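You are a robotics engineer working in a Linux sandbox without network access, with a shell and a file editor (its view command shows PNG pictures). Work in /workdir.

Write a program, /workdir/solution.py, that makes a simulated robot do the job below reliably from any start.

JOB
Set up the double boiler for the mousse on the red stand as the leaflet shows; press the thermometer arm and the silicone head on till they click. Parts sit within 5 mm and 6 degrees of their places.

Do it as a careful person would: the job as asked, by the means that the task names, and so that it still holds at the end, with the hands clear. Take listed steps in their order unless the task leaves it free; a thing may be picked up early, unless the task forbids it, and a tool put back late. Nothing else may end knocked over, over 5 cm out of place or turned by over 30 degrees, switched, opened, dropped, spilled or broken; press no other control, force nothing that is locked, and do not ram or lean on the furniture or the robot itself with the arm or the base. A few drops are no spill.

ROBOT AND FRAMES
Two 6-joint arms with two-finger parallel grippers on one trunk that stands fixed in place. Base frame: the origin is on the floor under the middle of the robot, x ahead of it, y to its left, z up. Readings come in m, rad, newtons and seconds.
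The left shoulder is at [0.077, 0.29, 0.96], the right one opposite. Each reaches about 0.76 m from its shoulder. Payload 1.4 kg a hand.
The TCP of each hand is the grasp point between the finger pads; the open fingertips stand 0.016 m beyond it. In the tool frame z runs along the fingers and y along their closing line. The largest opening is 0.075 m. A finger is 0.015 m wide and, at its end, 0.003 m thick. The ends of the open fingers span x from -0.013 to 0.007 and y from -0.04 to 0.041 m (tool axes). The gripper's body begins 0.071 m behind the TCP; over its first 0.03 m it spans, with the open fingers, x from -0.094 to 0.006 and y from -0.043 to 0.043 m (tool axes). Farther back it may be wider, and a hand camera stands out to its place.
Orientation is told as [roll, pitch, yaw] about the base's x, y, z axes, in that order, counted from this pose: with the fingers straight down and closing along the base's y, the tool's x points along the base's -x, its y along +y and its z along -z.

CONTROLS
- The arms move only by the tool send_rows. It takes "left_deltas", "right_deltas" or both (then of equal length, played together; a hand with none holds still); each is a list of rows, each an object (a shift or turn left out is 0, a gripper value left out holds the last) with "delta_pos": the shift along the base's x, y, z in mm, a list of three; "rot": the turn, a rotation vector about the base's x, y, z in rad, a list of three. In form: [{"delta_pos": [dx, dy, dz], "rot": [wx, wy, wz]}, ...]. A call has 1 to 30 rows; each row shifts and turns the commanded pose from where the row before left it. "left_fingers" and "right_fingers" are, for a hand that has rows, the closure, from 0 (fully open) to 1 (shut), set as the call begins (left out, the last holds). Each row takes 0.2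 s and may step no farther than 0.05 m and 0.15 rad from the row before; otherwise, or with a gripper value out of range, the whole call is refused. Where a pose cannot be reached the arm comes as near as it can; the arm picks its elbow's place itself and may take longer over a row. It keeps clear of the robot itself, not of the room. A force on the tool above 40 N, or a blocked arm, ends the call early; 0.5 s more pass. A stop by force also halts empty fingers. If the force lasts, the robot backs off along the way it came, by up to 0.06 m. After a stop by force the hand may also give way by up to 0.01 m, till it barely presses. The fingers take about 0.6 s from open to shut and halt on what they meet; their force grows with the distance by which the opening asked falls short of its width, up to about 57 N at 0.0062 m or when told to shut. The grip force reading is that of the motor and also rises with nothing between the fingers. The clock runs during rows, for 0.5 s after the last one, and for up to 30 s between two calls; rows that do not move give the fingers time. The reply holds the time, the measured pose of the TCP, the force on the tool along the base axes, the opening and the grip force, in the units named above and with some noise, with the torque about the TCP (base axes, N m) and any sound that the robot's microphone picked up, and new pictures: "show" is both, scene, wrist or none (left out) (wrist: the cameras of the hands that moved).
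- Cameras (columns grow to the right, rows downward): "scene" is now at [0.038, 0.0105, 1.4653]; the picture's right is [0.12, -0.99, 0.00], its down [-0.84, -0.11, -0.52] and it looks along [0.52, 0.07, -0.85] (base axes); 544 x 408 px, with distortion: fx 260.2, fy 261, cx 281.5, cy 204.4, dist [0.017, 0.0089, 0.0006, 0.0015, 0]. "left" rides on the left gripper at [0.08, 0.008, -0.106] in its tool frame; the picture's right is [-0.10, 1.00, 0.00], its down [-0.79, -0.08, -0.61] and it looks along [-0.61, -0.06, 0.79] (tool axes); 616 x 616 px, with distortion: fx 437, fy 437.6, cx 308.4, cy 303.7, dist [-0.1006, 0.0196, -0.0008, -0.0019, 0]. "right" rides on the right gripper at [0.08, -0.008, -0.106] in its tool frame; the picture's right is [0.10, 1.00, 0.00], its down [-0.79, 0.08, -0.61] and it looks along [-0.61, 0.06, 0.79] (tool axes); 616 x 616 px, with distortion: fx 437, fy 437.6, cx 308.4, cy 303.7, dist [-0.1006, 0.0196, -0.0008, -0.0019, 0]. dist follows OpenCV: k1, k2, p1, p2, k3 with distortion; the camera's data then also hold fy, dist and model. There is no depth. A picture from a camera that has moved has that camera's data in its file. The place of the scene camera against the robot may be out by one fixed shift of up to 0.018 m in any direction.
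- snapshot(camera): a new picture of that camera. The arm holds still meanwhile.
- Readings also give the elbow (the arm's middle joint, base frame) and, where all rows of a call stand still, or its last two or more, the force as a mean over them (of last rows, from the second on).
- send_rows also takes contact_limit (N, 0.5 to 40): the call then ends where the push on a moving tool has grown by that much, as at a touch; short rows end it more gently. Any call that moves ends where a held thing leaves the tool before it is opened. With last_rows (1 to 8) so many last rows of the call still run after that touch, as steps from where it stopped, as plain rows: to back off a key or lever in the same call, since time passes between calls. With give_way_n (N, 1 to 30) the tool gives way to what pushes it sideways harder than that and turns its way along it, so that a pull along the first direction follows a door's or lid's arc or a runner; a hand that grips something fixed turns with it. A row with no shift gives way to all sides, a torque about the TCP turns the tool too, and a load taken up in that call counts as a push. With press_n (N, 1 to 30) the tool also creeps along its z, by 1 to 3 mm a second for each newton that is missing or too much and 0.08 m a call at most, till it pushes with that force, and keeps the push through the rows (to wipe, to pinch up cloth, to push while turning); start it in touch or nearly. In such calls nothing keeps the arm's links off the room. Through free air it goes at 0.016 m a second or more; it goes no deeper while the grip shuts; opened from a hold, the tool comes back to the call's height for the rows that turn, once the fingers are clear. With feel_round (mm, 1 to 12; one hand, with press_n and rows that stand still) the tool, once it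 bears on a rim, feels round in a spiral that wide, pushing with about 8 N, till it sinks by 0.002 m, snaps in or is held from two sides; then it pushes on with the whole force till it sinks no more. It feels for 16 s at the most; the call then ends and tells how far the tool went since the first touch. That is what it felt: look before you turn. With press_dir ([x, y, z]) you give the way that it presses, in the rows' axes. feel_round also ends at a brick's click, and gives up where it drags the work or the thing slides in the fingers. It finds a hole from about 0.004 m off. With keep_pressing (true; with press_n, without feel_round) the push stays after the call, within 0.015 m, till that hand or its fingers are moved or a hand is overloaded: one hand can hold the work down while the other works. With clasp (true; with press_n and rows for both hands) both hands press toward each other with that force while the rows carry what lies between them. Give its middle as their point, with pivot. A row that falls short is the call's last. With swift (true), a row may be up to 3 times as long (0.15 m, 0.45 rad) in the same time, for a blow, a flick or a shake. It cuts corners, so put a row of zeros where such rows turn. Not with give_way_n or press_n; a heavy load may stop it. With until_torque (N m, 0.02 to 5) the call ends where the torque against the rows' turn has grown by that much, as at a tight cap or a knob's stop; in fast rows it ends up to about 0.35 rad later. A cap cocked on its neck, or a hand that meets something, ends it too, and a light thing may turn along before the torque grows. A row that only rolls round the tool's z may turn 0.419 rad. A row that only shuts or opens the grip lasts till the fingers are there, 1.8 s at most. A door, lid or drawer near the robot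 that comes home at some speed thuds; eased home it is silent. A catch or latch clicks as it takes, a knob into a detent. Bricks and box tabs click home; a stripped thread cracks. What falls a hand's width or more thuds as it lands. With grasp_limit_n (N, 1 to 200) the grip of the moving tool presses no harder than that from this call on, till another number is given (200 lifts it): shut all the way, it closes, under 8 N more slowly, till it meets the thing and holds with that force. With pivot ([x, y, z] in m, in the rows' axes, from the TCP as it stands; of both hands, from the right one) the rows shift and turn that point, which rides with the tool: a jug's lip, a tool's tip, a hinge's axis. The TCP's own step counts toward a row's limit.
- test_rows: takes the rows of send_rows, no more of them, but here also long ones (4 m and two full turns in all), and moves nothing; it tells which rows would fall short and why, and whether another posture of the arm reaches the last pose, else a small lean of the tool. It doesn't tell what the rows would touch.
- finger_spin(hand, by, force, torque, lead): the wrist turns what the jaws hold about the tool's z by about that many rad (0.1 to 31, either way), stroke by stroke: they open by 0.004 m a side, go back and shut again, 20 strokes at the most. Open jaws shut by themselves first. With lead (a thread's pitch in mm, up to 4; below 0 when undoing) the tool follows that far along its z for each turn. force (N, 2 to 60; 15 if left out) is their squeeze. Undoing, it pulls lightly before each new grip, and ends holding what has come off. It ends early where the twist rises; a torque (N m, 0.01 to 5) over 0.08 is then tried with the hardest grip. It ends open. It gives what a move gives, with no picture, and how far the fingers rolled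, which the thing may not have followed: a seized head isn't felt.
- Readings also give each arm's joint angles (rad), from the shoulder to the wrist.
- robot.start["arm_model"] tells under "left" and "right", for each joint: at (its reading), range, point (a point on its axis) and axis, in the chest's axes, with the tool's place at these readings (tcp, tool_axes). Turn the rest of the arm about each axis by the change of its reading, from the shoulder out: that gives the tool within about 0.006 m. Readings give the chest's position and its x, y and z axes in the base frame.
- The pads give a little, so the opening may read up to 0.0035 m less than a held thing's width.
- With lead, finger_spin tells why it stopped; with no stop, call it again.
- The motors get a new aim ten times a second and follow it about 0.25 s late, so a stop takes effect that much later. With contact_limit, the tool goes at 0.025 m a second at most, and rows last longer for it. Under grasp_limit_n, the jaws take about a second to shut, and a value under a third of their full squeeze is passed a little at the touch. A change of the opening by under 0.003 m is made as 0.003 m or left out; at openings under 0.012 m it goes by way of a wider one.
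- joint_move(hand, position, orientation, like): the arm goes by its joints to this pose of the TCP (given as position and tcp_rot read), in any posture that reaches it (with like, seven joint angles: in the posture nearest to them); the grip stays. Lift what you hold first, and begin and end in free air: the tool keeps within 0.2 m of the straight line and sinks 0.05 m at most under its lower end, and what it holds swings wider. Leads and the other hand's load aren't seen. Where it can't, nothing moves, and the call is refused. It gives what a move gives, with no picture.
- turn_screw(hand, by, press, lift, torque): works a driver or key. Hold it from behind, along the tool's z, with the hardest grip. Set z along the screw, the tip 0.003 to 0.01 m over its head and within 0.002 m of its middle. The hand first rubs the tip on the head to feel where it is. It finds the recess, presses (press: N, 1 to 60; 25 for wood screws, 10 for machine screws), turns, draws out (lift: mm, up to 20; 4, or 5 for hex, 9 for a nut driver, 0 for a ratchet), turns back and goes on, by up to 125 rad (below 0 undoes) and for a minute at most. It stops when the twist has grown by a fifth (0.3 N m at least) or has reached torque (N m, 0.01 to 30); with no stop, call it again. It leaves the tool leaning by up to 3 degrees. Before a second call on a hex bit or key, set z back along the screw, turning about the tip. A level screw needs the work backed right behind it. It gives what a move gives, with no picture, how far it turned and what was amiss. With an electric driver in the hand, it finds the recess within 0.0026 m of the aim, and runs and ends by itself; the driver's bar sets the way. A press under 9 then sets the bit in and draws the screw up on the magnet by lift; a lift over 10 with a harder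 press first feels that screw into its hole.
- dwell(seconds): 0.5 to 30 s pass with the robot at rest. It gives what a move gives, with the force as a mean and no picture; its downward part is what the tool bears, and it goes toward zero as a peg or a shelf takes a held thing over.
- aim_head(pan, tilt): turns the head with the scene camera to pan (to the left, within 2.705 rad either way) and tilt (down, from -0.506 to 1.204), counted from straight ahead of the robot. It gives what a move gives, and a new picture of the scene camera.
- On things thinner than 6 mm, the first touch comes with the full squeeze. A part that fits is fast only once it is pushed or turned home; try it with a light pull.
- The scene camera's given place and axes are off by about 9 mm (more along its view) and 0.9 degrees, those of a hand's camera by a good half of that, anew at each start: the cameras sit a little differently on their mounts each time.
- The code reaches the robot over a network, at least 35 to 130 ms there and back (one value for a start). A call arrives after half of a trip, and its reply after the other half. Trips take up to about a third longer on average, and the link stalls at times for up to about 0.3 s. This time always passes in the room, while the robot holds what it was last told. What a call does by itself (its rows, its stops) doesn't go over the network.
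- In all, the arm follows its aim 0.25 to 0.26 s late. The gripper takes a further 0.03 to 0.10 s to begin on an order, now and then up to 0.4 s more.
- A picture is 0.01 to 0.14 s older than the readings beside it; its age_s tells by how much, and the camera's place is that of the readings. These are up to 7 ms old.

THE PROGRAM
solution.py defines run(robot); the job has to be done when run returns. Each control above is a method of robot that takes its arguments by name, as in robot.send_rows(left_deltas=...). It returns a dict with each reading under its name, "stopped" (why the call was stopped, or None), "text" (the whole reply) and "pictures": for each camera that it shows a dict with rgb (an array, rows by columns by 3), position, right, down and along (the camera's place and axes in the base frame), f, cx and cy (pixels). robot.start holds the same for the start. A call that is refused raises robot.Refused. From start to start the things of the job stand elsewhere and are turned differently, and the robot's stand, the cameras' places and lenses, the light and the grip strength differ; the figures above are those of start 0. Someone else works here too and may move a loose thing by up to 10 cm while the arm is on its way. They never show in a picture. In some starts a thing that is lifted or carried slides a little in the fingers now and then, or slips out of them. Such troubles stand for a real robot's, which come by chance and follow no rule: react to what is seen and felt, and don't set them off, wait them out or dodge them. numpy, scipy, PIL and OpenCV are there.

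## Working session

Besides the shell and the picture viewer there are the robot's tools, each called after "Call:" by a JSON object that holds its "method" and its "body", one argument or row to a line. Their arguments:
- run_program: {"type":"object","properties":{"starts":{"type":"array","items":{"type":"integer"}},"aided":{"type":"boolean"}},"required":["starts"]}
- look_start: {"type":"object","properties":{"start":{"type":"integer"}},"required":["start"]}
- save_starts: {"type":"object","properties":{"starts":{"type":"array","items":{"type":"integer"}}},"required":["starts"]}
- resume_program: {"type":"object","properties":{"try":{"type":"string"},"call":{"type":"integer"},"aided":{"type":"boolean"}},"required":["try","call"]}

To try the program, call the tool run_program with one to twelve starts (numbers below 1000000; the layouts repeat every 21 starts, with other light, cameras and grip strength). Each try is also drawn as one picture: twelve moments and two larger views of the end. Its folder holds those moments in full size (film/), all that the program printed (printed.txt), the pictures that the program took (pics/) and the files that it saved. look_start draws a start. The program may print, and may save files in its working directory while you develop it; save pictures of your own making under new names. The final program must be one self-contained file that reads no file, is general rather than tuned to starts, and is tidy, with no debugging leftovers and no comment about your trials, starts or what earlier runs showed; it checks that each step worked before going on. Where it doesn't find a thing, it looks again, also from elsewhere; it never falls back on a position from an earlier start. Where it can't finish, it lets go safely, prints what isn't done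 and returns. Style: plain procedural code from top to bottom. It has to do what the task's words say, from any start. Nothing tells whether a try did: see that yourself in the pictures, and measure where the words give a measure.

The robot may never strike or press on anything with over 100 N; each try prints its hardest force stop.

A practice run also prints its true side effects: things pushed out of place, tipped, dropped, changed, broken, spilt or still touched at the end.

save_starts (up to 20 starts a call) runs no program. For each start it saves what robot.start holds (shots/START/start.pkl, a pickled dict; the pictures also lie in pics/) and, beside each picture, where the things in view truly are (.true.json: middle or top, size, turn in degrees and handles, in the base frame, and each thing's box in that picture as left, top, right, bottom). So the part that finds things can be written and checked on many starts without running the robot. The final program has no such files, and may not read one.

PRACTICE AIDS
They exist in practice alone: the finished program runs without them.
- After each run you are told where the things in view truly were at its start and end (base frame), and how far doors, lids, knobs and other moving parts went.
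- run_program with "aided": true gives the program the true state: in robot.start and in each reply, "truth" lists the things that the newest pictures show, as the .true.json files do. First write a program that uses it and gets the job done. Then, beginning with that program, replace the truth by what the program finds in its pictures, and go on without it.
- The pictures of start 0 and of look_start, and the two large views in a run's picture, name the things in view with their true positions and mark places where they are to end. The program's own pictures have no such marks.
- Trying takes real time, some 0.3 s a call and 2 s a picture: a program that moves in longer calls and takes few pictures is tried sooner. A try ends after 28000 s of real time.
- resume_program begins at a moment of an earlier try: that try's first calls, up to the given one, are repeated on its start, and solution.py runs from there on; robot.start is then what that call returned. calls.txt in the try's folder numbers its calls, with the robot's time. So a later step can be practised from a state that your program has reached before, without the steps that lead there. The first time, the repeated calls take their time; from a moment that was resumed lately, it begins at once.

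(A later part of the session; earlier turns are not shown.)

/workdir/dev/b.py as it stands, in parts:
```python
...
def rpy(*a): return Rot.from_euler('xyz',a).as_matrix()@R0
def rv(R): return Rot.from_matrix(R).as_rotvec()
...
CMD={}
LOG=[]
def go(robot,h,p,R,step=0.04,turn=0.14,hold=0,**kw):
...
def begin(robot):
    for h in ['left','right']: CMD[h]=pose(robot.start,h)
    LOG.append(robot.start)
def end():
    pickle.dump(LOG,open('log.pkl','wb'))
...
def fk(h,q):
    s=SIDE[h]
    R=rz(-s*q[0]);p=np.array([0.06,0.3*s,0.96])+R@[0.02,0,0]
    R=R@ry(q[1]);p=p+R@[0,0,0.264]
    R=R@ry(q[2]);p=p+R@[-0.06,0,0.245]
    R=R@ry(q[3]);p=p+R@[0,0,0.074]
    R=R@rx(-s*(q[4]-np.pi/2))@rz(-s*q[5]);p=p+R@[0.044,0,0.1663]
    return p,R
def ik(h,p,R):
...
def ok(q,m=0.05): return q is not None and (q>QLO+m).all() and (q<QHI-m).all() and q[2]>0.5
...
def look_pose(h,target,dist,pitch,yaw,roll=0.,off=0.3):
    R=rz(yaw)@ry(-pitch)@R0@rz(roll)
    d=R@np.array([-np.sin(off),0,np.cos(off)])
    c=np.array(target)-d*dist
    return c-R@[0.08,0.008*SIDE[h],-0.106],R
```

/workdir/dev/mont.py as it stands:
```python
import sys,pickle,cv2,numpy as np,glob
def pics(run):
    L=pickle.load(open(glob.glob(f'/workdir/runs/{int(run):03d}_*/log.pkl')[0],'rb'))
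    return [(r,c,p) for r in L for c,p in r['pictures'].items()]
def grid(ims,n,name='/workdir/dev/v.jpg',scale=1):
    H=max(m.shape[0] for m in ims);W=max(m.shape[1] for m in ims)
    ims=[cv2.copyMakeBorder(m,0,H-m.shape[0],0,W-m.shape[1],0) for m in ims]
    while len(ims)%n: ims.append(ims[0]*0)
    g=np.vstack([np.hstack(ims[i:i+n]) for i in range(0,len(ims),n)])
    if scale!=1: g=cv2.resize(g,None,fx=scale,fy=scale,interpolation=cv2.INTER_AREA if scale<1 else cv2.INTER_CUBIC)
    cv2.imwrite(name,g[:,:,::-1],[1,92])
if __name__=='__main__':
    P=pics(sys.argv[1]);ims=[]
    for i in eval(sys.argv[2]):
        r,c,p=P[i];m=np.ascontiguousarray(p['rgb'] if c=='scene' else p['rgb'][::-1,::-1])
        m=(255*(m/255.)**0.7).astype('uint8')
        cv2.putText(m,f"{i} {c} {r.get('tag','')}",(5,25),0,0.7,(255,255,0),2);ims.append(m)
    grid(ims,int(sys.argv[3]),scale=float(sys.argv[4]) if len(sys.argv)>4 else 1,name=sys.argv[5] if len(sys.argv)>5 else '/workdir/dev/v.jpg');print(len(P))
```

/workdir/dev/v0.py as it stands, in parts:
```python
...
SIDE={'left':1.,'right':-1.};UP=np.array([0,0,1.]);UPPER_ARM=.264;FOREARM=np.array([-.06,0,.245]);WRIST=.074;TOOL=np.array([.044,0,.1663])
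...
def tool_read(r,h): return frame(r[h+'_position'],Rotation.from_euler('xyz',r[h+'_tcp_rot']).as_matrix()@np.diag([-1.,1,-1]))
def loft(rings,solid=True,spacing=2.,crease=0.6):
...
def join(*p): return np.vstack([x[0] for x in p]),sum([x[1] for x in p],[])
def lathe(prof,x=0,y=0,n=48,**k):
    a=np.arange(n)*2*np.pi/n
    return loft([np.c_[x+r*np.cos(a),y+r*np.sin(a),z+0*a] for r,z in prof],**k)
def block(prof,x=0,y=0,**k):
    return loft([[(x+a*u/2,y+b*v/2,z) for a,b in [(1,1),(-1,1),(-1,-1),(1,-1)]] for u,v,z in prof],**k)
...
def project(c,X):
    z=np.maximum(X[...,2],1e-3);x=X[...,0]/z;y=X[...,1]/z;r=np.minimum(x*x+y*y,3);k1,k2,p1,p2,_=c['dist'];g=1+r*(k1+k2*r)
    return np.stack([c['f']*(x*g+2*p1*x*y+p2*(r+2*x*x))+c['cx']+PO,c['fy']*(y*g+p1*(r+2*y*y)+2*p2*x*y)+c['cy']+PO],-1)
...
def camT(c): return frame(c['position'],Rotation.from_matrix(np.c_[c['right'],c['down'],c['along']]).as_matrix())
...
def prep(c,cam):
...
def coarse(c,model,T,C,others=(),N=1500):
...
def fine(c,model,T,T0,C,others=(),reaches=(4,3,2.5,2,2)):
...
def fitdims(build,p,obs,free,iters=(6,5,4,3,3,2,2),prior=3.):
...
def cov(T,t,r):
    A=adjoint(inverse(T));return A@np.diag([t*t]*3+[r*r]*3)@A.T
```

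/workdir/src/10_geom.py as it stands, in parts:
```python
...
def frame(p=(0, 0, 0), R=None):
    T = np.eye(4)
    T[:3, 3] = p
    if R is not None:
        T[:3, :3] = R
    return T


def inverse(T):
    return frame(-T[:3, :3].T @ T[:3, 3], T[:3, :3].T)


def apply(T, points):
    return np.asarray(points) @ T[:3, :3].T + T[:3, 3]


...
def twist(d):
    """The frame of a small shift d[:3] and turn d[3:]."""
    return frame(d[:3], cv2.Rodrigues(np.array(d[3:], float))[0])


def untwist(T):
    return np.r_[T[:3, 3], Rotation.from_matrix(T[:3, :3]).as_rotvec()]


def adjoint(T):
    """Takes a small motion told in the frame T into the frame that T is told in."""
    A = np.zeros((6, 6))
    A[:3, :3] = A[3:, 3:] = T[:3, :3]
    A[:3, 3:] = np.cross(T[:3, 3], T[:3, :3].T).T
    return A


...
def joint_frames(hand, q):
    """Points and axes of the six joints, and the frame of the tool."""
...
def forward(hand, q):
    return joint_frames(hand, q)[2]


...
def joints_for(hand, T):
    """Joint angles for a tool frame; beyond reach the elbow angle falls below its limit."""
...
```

View /workdir/dev/v2.jpg

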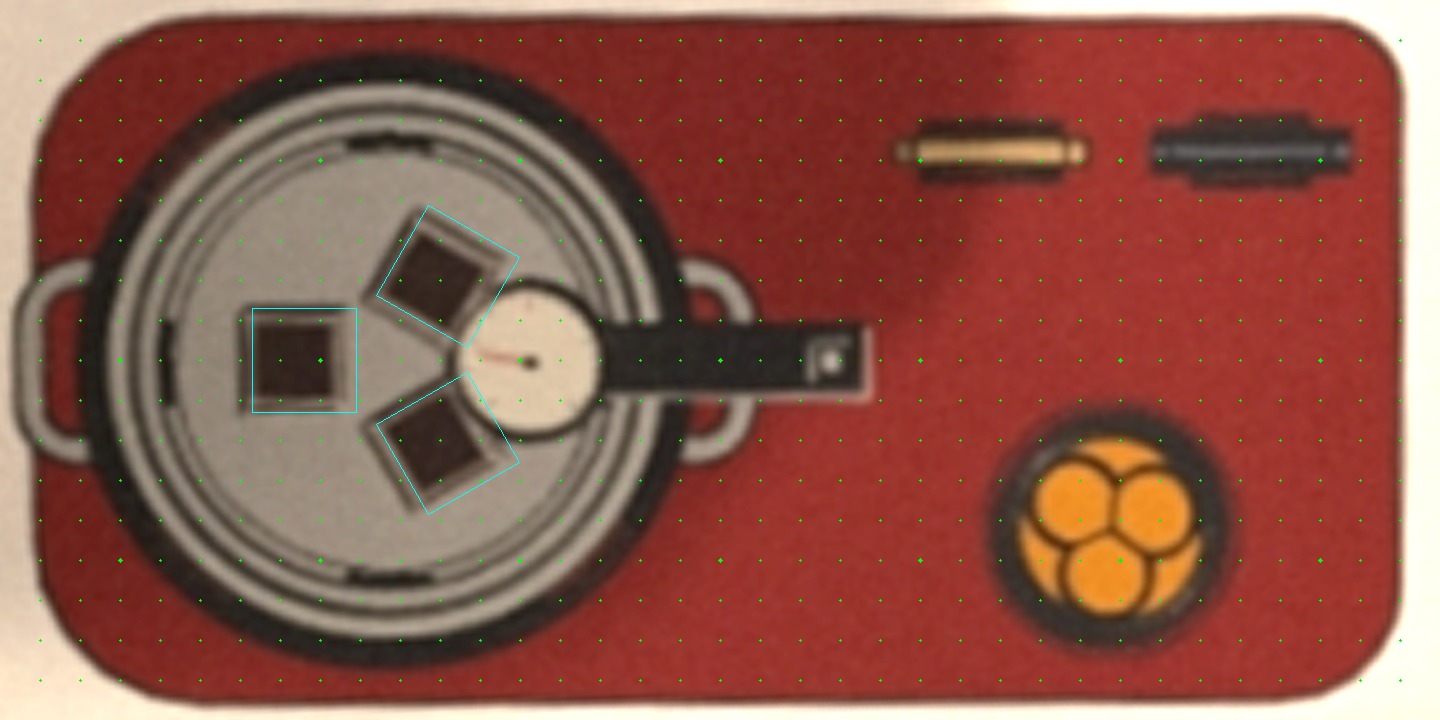

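View /workdir/dev/v.jpg

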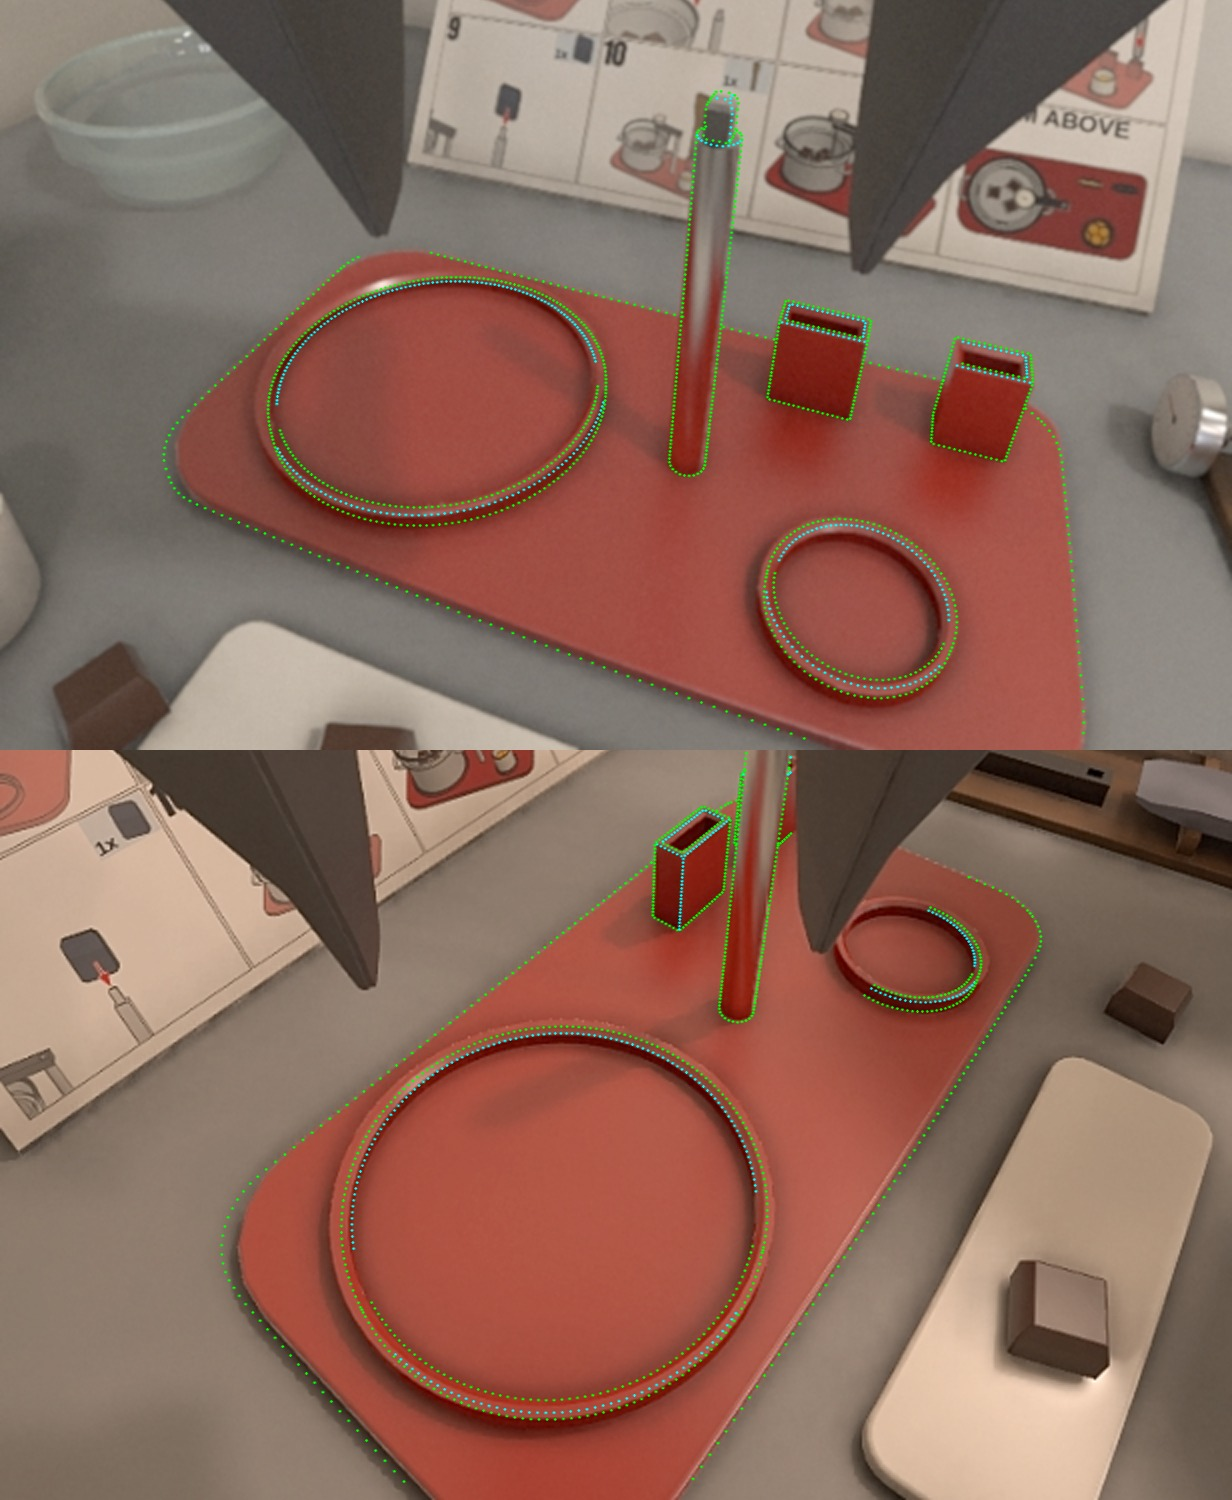

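```bash
cd /workdir
cat dev/b.py > solution.py; cat >> solution.py <<'E'
def goq(robot,h,q,hold=0,**kw):
    q0=ik(h,*CMD[h]);n=int(np.abs(q-q0).max()/0.1)+1
    while True:
        rows=[];p0,Ra=CMD[h]
        for k in range(n):
            p,R=fk(h,q0+(q-q0)*(k+1)/n)
            rows.append({'delta_pos':list((p-p0)*1000),'rot':list(rv(R@Ra.T))});p0,Ra=p,R
        if max(np.linalg.norm(r['rot']) for r in rows)<.148 and max(np.linalg.norm(r['delta_pos']) for r in rows)<49: break
        n+=1
    CMD[h]=(p,R)
    r=robot.send_rows(**{h+'_deltas':(rows+[{'delta_pos':[0,0,0]}]*hold)[:30]},**kw);r['qc']={h:ik(h,*CMD[h]) for h in SIDE};LOG.append(r)
    if r['stopped'] or 'reach' in r['text']: print(r['text'])
    return r
def run(robot):
    begin(robot)
    S=np.array([t for t in robot.start['truth'] if t['name']=='pot stand'][0]['centre'])
    rng=np.random.default_rng(0)
    go(robot,'left',[0.27,0.33,1.02],rpy(0,0,0))
    for h in ['right','left']:
        n=0
        while n<24:
            p,R=look_pose(h,[S[0],S[1]+rng.normal()*.03,.79],rng.uniform(.25,.45),rng.uniform(0.1,1.3),-SIDE[h]*rng.uniform(-.3,1.4),rng.uniform(-1.6,1.6) if n%2 else rng.normal()*.2,off=.33)
            q=ik(h,p,R)
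            if not ok(q,.1): continue
            q0=ik(h,*CMD[h]);good=True
            for f in np.linspace(.1,1,10):
                a,B=fk(h,q0+(q-q0)*f);X=a+np.array([[0,.04,.016],[0,-.04,.016],[.11,0,-.12],[-.09,.07,-.07],[-.09,-.07,-.07],[0,.07,-.07],[0,-.07,-.07]])@B.T
                if X[:,2].min()<.925 or (X[:,1]*SIDE[h]).min()<-.12 or X[:,0].max()>S[0]+.13 or X[:,0].min()<.17 or X[:,1].max()>.42: good=False
            if not good: continue
            goq(robot,h,q,hold=3,show='wrist',**{h+'_fingers':[0,0,0,.3,0,.6,0,1][n%8] if n<16 else 0});n+=1
        goq(robot,h,ik(h,np.array([.27,SIDE[h]*.36,1.02]),rpy(0,0,0)))
    LOG.append(robot.aim_head(pan=0,tilt=1.0))
    end()
E
```

```text
(no output)
```

Call:
{"method": "run_program", "body": {
  "starts": [3,7,16],
  "aided": true
}}

```text
start 3: the program ran to its end; ended at 164 s after 52 calls; force stops 0; side effects: none; picture: runs/008_start3/film.png
truly, at the start (base frame, m): pot stand middle [0.523, 0.042, 0.821], turned -90.0 degrees; small steel pot middle [0.4, 0.393, 0.776], turned -95.0 degrees; small glass bowl middle [0.623, 0.362, 0.773], turned -90.0 degrees; chocolate chunk middle [0.398, -0.113, 0.748], turned -21.0 degrees; chocolate chunk middle [0.644, 0.126, 0.748], turned -89.0 degrees; chocolate chunk middle [0.332, 0.074, 0.753], turned 61.0 degrees; yolk cup middle [0.365, 0.211, 0.761], turned -98.0 degrees; beech spatula middle [0.506, -0.359, 0.763], turned -84.0 degrees; spatula handle middle [0.504, -0.299, 0.764], turned -84.0 degrees; dial thermometer middle [0.526, -0.239, 0.759], turned 77.0 degrees; silicone head middle [0.431, -0.235, 0.765], turned -84.0 degrees; thermometer arm middle [0.33, -0.239, 0.747], turned -88.0 degrees; chocolate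 platter middle [0.373, 0.05, 0.744], turned -90.0 degrees; utensil rest middle [0.509, -0.29, 0.793], turned -84.0 degrees
truly, at the end (base frame, m): pot stand middle [0.523, 0.042, 0.821], turned -90.0 degrees; small steel pot middle [0.4, 0.393, 0.776], turned -95.0 degrees; small glass bowl middle [0.623, 0.362, 0.773], turned -90.0 degrees; chocolate chunk middle [0.398, -0.113, 0.748], turned -21.0 degrees; chocolate chunk middle [0.644, 0.126, 0.748], turned -89.0 degrees; chocolate chunk middle [0.332, 0.074, 0.753], turned 61.0 degrees; yolk cup middle [0.365, 0.211, 0.761], turned -98.0 degrees; beech spatula middle [0.506, -0.359, 0.763], turned -84.0 degrees; spatula handle middle [0.504, -0.299, 0.764], turned -84.0 degrees; dial thermometer middle [0.526, -0.239, 0.759], turned 77.0 degrees; silicone head middle [0.431, -0.235, 0.765], turned -84.0 degrees; thermometer arm middle [0.33, -0.239, 0.747], turned -88.0 degrees; door lever middle [0.189, 0.572, 1.021], turned to -0.0 degrees (shut 0.0, open 40.0); utensil rest middle [0.509, -0.29, 0.793], turned -84.0 degrees; chocolate platter middle [0.373, 0.05, 0.744], turned -90.0 degrees; door middle [-0.1, 0.572, 0.999], turned to 0.0 degrees (shut 0.0, open 100.0)
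truly, parts that move: door lever turns from 0 (shut) to 40 (open) degrees: -0 at the start, -0 to -0 on the way, -0 at the end; door turns from 0 (shut) to 100 (open) degrees: 0 at the start, 0 to 0 on the way, 0 at the end
left t 1.8 cmd [0.27 0.33 1.02] err [ 2.5 -3.8 -6.6] [-0.1276  0.6853  2.1779] F [0.5, 0.3, -0.5] q [-0.108, -0.037, 0.0, 1.731, 1.459, 1.571, -0.07]

start 7: the program ran to its end; ended at 173 s after 52 calls; force stops 0; side effects: none; picture: runs/008_start7/film.png
truly, at the start (base frame, m): pot stand middle [0.477, 0.028, 0.821], turned -90.0 degrees; small steel pot middle [0.324, 0.447, 0.776], turned -74.0 degrees; small glass bowl middle [0.641, 0.381, 0.773], turned -177.0 degrees; chocolate chunk middle [0.596, 0.105, 0.748], turned -58.0 degrees; chocolate chunk middle [0.341, -0.15, 0.748], turned 165.0 degrees; chocolate chunk middle [0.297, 0.175, 0.748], turned 163.0 degrees; yolk cup middle [0.442, 0.285, 0.761], turned -14.0 degrees; beech spatula middle [0.405, -0.364, 0.763], turned -89.0 degrees; spatula handle middle [0.408, -0.303, 0.764], turned -89.0 degrees; dial thermometer middle [0.446, -0.224, 0.759], turned -66.0 degrees; silicone head middle [0.341, -0.234, 0.765], turned -89.0 degrees; thermometer arm middle [0.633, -0.23, 0.747], turned 116.0 degrees; chocolate platter middle [0.343, 0.033, 0.744], turned -91.0 degrees; utensil rest middle [0.414, -0.295, 0.793], turned -89.0 degrees; double boiler leaflet middle [0.727, 0.05, 0.873], turned -90.0 degrees
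truly, at the end (base frame, m): pot stand middle [0.477, 0.028, 0.821], turned -90.0 degrees; small steel pot middle [0.324, 0.447, 0.776], turned -74.0 degrees; small glass bowl middle [0.641, 0.381, 0.773], turned -177.0 degrees; chocolate chunk middle [0.596, 0.105, 0.748], turned -58.0 degrees; chocolate chunk middle [0.341, -0.15, 0.748], turned 165.0 degrees; chocolate chunk middle [0.297, 0.175, 0.748], turned 163.0 degrees; yolk cup middle [0.442, 0.285, 0.761], turned -14.0 degrees; beech spatula middle [0.405, -0.364, 0.763], turned -89.0 degrees; spatula handle middle [0.408, -0.303, 0.764], turned -89.0 degrees; dial thermometer middle [0.446, -0.224, 0.759], turned -66.0 degrees; silicone head middle [0.341, -0.234, 0.765], turned -89.0 degrees; thermometer arm middle [0.633, -0.23, 0.747], turned 116.0 degrees; utensil rest middle [0.414, -0.295, 0.793], turned -89.0 degrees; chocolate platter middle [0.343, 0.033, 0.744], turned -91.0 degrees
truly, parts that move: door lever turns from 0 (shut) to 40 (open) degrees: -0 at the start, -0 to -0 on the way, -0 at the end
left t 1.8 cmd [0.27 0.33 1.02] err [-0.4 -1.3 -7. ] [-0.0183  0.9166  2.2918] F [0.0, -0.7, -2.3] q [-0.119, -0.044, 0.0, 1.74, 1.461, 1.573, -0.079]

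start 16: the program ran to its end; ended at 188 s after 52 calls; force stops 0; side effects: none; picture: runs/008_start16/film.png
truly, at the start (base frame, m): pot stand middle [0.423, 0.142, 0.821], turned -90.0 degrees; small steel pot middle [0.294, 0.532, 0.776], turned 50.0 degrees; small glass bowl middle [0.553, 0.46, 0.773], turned 94.0 degrees; chocolate chunk middle [0.543, 0.23, 0.748], turned 77.0 degrees; chocolate chunk middle [0.282, 0.169, 0.756], turned 178.0 degrees; chocolate chunk middle [0.234, 0.199, 0.756], turned 138.0 degrees; yolk cup middle [0.257, 0.287, 0.761], turned -96.0 degrees; beech spatula middle [0.401, -0.268, 0.763], turned -85.0 degrees; spatula handle middle [0.4, -0.208, 0.764], turned -85.0 degrees; dial thermometer middle [0.52, -0.2, 0.765], turned -43.0 degrees; silicone head middle [0.329, -0.142, 0.765], turned -85.0 degrees; thermometer arm middle [0.23, -0.135, 0.747], turned -89.0 degrees; chocolate platter middle [0.256, 0.144, 0.744], turned -85.0 degrees; utensil rest middle [0.405, -0.199, 0.793], turned -85.0 degrees; double boiler leaflet middle [0.677, 0.15, 0.873], turned -90.0 degrees
truly, at the end (base frame, m): pot stand middle [0.423, 0.142, 0.821], turned -90.0 degrees; small steel pot middle [0.294, 0.532, 0.776], turned 50.0 degrees; small glass bowl middle [0.553, 0.46, 0.773], turned 94.0 degrees; chocolate chunk middle [0.543, 0.23, 0.748], turned 77.0 degrees; chocolate chunk middle [0.282, 0.169, 0.756], turned 178.0 degrees; chocolate chunk middle [0.234, 0.199, 0.756], turned 138.0 degrees; yolk cup middle [0.257, 0.287, 0.761], turned -96.0 degrees; beech spatula middle [0.401, -0.268, 0.763], turned -85.0 degrees; spatula handle middle [0.4, -0.208, 0.764], turned -85.0 degrees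; dial thermometer middle [0.52, -0.2, 0.765], turned -43.0 degrees; silicone head middle [0.329, -0.142, 0.765], turned -85.0 degrees; thermometer arm middle [0.23, -0.135, 0.747], turned -89.0 degrees; utensil rest middle [0.405, -0.199, 0.793], turned -85.0 degrees; chocolate platter middle [0.256, 0.144, 0.744], turned -85.0 degrees
truly, parts that move: door lever turns from 0 (shut) to 40 (open) degrees: -0 at the start, -0 to -0 on the way, -0 at the end
left t 1.0 cmd [0.27 0.33 1.02] err [ 8.4 -5.4 -0.7] [-0.3852 -1.3796  1.3129] F [1.5, 0.4, 2.3] q [-0.103, -0.044, 0.0, 1.707, 1.454, 1.562, -0.08]
```

```bash
cd /workdir/dev; sed -i "s#glob.glob(f'/workdir/runs/{int(run):03d}_\*/log.pkl')\[0\]#glob.glob('/workdir/runs/%03d_start%s/log.pkl'%(int(str(run).split('_')[0]),(str(run).split('_')+['*'])[1]))[0]#" mont.py
cat > m4.py <<'E'
from v0 import *
p=dict(h=7,cr=22,cl=40,py=82.5,ri=66.5,rc=68,ro=72.5,rh=13,ty=-27.5,tr=7,sh=149.5,pw=8,cx=-40,cy=-97.5,ci=27.5,cc=29,co=33,sx=52,ay=-67.5,by=-132.5,aw=34.6,at=14.6,bw=28.6,bt=17.6,st=49,wall=2,pc=1.2,pch=2,lx=170,ly=340,rd=1.5,sd=2,w2=4)
def plate2(lx,ly,rs,prof,n=8,**k):
    return loft([[(a*(lx/2-r)+(r-d)*np.cos(t),b*(ly/2-r)+(r-d)*np.sin(t),z) for i,((a,b),r) in enumerate(zip([(1,1),(-1,1),(-1,-1),(1,-1)],rs)) for t in np.linspace(i,i+1,n)*np.pi/2] for d,z in prof],**k)
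def stand(p):
    g=type('g',(),p)
    return join(plate2(g.lx,g.ly,[g.cl,g.cl,g.cr,g.cr],[(1,0),(0,1),(0,g.h-1),(1,g.h)],spacing=4,crease=1),
     lathe([(g.ro,g.h),(g.ro,g.rh),(g.rc,g.rh),(g.ri,g.rh-g.rd),(g.ri,g.h)],0,g.py,n=96,solid=False),lathe([(g.co,g.h),(g.co,g.rh),(g.cc,g.rh),(g.ci,g.rh-g.rd),(g.ci,g.h)],g.cx,g.cy,solid=False),
     lathe([(g.tr,g.h),(g.tr,g.sh)],0,g.ty,n=24),block([(g.pw,g.pw,g.sh),(g.pw,g.pw,163-g.pch),(g.pw-2*g.pc,g.pw-2*g.pc,163)],0,g.ty),
     *[block([(t,w,g.h),(t,w,g.st),(t-2*g.wall,w-2*g.wall,g.st),(t-2*g.w2,w-2*g.w2,g.st-g.sd)],g.sx,y) for t,w,y in[(g.at,g.aw,g.ay),(g.bt,g.bw,g.by)]])
def stand2(p):
    E,S=stand(p);k=(abs(E[:,2]-p['h']/1000)<1e-5)&(E[:,12]>0);E=E[~k];return E,S
if __name__=='__main__':
  D=[]
  for run,S in [('8_3',(.523,.042)),('8_7',(.477,.028)),('8_16',(.423,.142))]:
    for r,cam,c in pics(run):
        if cam!='scene': D.append((run,r,cam,c,frame([*S,.74])))
  def fit(d,M):
    run,r,cam,c,S=d;prep(c,cam);T0=inverse(camT(c))@S;G=inverse(tool_read(r,cam))@S;C=cov(G,.008,.04)
    T,s=max([coarse(c,M,coarse(c,M,T0,C)[0],C/9) for _ in range(2)],key=lambda x:x[1]);T,q,H=fine(c,M,T,T0,C);return [c,T,T0,C],q,H
  M=stand2(p);obs=[]
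  for d in D[::2]:
    if d[1][d[2]+'_width']>.07:
        o,q,H=fit(d,M);o[0]=dict(o[0]);del o[0]['far']
        if q>.7: obs.append(o)
        for k in('far','feat'): d[3].pop(k)
  fitdims(stand2,p,obs,[k for k in p if k not in('py',)],iters=(2,2,2,1.5,1.5,1.5,1.5,1.5));del obs
  M=stand2(p);out=[]
  for d in D:
    o,q,H=fit(d,M);out.append((d[0],{k:v for k,v in d[1].items() if k!='pictures'},d[2],camT(d[3]),d[4],o[1],q,H))
    for k in('far','feat'): d[3].pop(k)
  print(np.array([o[6] for o in out]));pickle.dump(out,open('cal.pkl','wb'))
E
python3 m4.py
cat > m5.py <<'E'
from v0 import *
from scipy.optimize import least_squares
D=pickle.load(open('cal.pkl','rb'))
def grav(h,q):
    P,A,T=joint_frames(h,q)
    pts=[(P[1]+P[2])/2,(P[2]+P[3])/2,(P[3]+P[4])/2-SIDE[h]*-A[4]*0,P[4],apply(T,[-.04,0,-.09])];m=[1.47,.98,.47,.40,.75];first=[1,2,3,4,5]
    return np.array([sum(A[j]@np.cross(p-P[j],[0,0,-9.81*mm]) for p,mm,f in zip(pts,m,first) if f>=j) for j in range(6)])
for run in ['8_3','8_7','8_16']:
 for h in SIDE:
  O=[d for d in D if d[0]==run and d[2]==h]
  Q=[joints_for(h,tool_read(d[1],h)) for d in O];dirn=[np.zeros(6)]+[np.sign(b-a) for a,b in zip(Q,Q[1:])];G=[grav(h,q) for q in Q]
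  mount=inverse(tool_read(O[0][1],h))@O[0][3]
  def err(x):
    E=[]
    for d,q,s,g in zip(O,Q,dirn,G):
        tool=forward(h,q+x[:6]+x[12:18]*g+x[18:24]*s+x[24:30]*np.tanh(g/.05));Tc=tool@twist(x[6:12])@mount;S=d[4]@twist([x[30],x[31],0,0,0,x[32]])
        e=untwist(inverse(d[5])@inverse(Tc)@S);E.append(adjoint(inverse(tool)@S)@e)
    return np.array(E)[[d[6]>.62 for d in O]]
  for name,free in [('off',list(range(5))),('+sag',[0,1,2,3,4,13,14,15,16,17]),('+play',[0,1,2,3,4,13,14,15,16,17,18,19,20,21,22,23,25,27,28,29])]:
    free=free+[6,7,8,9,10,11,30,31,32];pr=np.r_[[.03]*6,[.004]*3,[.03]*3,[.02]*6,[.01]*12,.0005,.0005,.005][free]
    def full(y): x=np.zeros(33);x[free]=y;return x
    s=least_squares(lambda y:np.r_[(err(full(y))/([.001]*3+[.004]*3)).ravel(),y/pr],np.zeros(len(free)),x_scale=pr,loss='soft_l1',max_nfev=12);x=full(s.x);E=err(x)
    np.set_printoptions(precision=1)
    print(run,h,name,len(E),'rms',np.median(abs(E),0)*1480, *(['\n   off',x[:5]*1000,'tool',x[6:12]*1000,'sag',x[13:18]*1000,'\n   dir',x[18:24]*1000,'gplay',x[[25,27,28,29]]*1000] if name=='+play' else []))
E
python3 m5.py
```

```text
[0.79 0.81 0.78 0.77 0.78 0.8  0.79 0.78 0.76 0.8  0.8  0.79 0.81 0.72 0.76 0.75 0.71 0.74 0.66 0.75 0.7  0.66 0.74 0.73 0.74 0.74 0.72 0.68 0.74 0.73 0.72 0.7  0.7  0.71 0.74 0.69 0.69 0.76 0.72
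 0.75 0.81 0.71 0.7  0.77 0.79 0.76 0.7  0.77 0.66 0.74 0.74 0.64 0.64 0.78 0.75 0.77 0.74 0.66 0.76 0.79]
h=6.17(0.1), cr=20.69(0.3), cl=42.10(0.2), ri=66.32(0.1), rc=67.99(0.1), ro=72.18(0.0), rh=13.86(0.1), ty=-27.89(0.1), tr=7.15(0.0), sh=148.92(0.1), pw=7.96(0.1), cx=-40.92(0.0), cy=-97.39(0.1), ci=27.29(0.1), cc=28.72(0.0), co=32.70(0.0), sx=51.79(0.1), ay=-67.43(0.1), by=-132.41(0.1), aw=34.71(0.1), at=14.61(0.1), bw=28.75(0.1), bt=17.52(0.1), st=48.90(0.1), wall=2.41(0.1), pc=1.90(0.1), pch=2.73(0.2), lx=169.74(0.1), ly=339.89(0.2), rd=2.93(0.2), sd=2.00(3.0), w2=4.00(3.0)
[0.85 0.82 0.86 0.83 0.82 0.84 0.79 0.83 0.84 0.84 0.85 0.79 0.83 0.85 0.81 0.77 0.8  0.86 0.84 0.82 0.83 0.81 0.82 0.83 0.82 0.82 0.83 0.81 0.8  0.78 0.81 0.75 0.81 0.8  0.74 0.82 0.78 0.76 0.71
 0.78 0.66 0.83 0.79 0.78 0.78 0.8  0.68 0.78 0.78 0.81 0.79 0.83 0.74 0.75 0.79 0.75 0.73 0.71 0.74 0.77 0.8  0.74 0.76 0.78 0.78 0.75 0.79 0.79 0.76 0.68 0.79 0.8  0.76 0.73 0.8  0.75 0.8  0.77
 0.78 0.76 0.81 0.74 0.73 0.78 0.78 0.82 0.8  0.77 0.79 0.8  0.78 0.74 0.82 0.82 0.81 0.81 0.83 0.81 0.77 0.77 0.86 0.86 0.71 0.8  0.8  0.8  0.77 0.82 0.79 0.82 0.79 0.83 0.81 0.8  0.83 0.84 0.8
 0.78 0.78 0.76 0.81 0.81 0.8  0.82 0.79 0.81 0.81 0.84 0.83 0.83 0.82 0.84 0.79 0.82 0.83 0.82 0.83 0.8  0.82 0.83 0.82 0.82 0.82 0.83 0.75 0.84 0.82 0.74 0.86 0.79]
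8_3 left off 25 rms [1.4 0.8 0.9 3.4 3.9 3.4]
8_3 left +sag 25 rms [1.4 0.7 0.8 3.3 4.5 3.5]
8_3 left +play 25 rms [0.9 0.6 0.6 2.7 2.7 1.8] 
   off [-2.6  4.2 -7.6  5.9 -1.4] tool [ -8.6  -2.    5.   -8.7 -10.1  21.8] sag [  0.3   1.5   2.6 -18.5   1. ] 
   dir [-3.1 -1.2  0.3  0.1 -1.8 -1.4] gplay [0.5 2.2 1.7 5.5]
8_3 right off 25 rms [0.9 1.  0.8 1.7 1.2 1.7]
8_3 right +sag 25 rms [0.8 1.  0.7 1.8 1.5 1.9]
8_3 right +play 25 rms [0.6 0.8 0.6 2.  1.3 1.4] 
   off [  0.8   5.4 -41.   37.4  25. ] tool [-0.3  0.4  6.5 -5.6  0.1  2. ] sag [ 0.3  6.4  3.6  3.4 -1. ] 
   dir [-2.6 -1.2  0.   0.2 -0.7 -1. ] gplay [ 0.6  0.6  2.5 -5.3]
8_7 left off 25 rms [1.1 1.1 0.9 1.7 4.4 3.5]
8_7 left +sag 25 rms [0.9 1.  0.9 2.3 4.8 4.2]
8_7 left +play 25 rms [0.7 1.3 0.6 1.9 3.9 2.6] 
   off [-13.8  11.5 -60.5  27.6  -7.4] tool [  4.9  -2.9  -4.8   5.9  -9.2 -19.7] sag [  0.5   9.3   0.8 -20.6   0.5] 
   dir [-2.1 -1.3  0.9  0.4 -1.7 -2.3] gplay [1.2 0.  2.  2.5]
8_7 right off 25 rms [0.9 0.6 1.1 2.1 2.8 3. ]
8_7 right +sag 25 rms [0.6 1.  0.7 4.  5.4 4. ]
8_7 right +play 25 rms [1.6 1.4 0.9 3.7 4.7 3.3] 
   off [ 20.3 -40.3   2.7 -38.3  30.9] tool [  8.6  -1.7  -1.7  13.7 -14.9 -17.1] sag [1.8 4.4 2.4 4.  0. ] 
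   dir [-1.2  1.  -2.2 -4.3 -1.1  0.6] gplay [-4.4 -2.   2.8  0.2]
8_16 left off 25 rms [0.6 0.6 0.8 2.4 2.5 4.2]
8_16 left +sag 25 rms [0.9 0.7 0.4 2.9 2.3 4.4]
8_16 left +play 25 rms [1.2 0.8 0.8 1.7 4.2 1.8] 
   off [ 19.1 -48.3   7.6 -45.7   4.5] tool [  3.5  -0.6  -3.6 -14.3   1.4  39.8] sag [ 3.7  4.5 11.6  5.4 -0.5] 
   dir [-3.1 -0.7 -0.8 -0.4 -1.8 -1.2] gplay [-5.1 -3.8  3.9 -2.3]
8_16 right off 25 rms [1.3 0.9 1.5 1.6 2.4 2.8]
8_16 right +sag 25 rms [1.1 1.  1.1 2.6 2.8 3.3]
8_16 right +play 25 rms [1.1 0.7 0.9 2.3 2.6 2.1] 
   off [-19.9  30.6 -36.6  59.4  -6.7] tool [  0.1  -5.4   4.9  -2.5   3.1 -71.9] sag [ -0.4   1.5   9.7 -32.5  -0.2] 
   dir [-2.2 -1.3 -0.  -0.4 -0.4 -1.3] gplay [ 2.6  2.7  4.7 -1.2]
```

```bash
cd /workdir
cd dev; cat > f1.py <<'E'
from v0 import *
P=pics('8_3');ims=[]
for k in [6,8,10,30,32,34]:
    r,cam,c=P[k];m=cv2.resize((255*(c['rgb']/255.)**.55).astype('u1')[::-1,::-1][60:400,120:520],None,fx=1.5,fy=1.5,interpolation=cv2.INTER_CUBIC);cv2.putText(m,f"{cam} {r[cam+'_width']}",(5,22),0,.7,(255,255,0),2);ims.append(m)
grid(ims,3)
# median image over starts, rectified on the inner planes of the fingers
ims=[]
for cam in ['right','left']:
  for sy in [1,-1]:
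    A=[]
    for s in range(23):
        r=pickle.load(open(f'../shots/{s}/start.pkl','rb'));c=r['pictures'][cam];T=inverse(camT(c))@tool_read(r,cam)
        x,z=np.meshgrid(np.arange(-50,20,.2),np.arange(-75,25,.2));U=project(c,apply(T,np.dstack([x,x*0+sy*37.5,z])/1000)).astype('f4')
        A.append(cv2.remap(c['rgb'],U[...,0],U[...,1],1))
    m=(255*(np.median(A,0)/255)**.5).astype('u1')
    for a in range(0,350,50):
        for b in range(25,500,50): cv2.circle(m,(a,b),3 if (a,b)==(250,375) else 1,(0,255,0),-1)
    ims.append(m)
grid(ims,4,name='v2.jpg')
E
python3 f1.py
```

```text
(no output)
```

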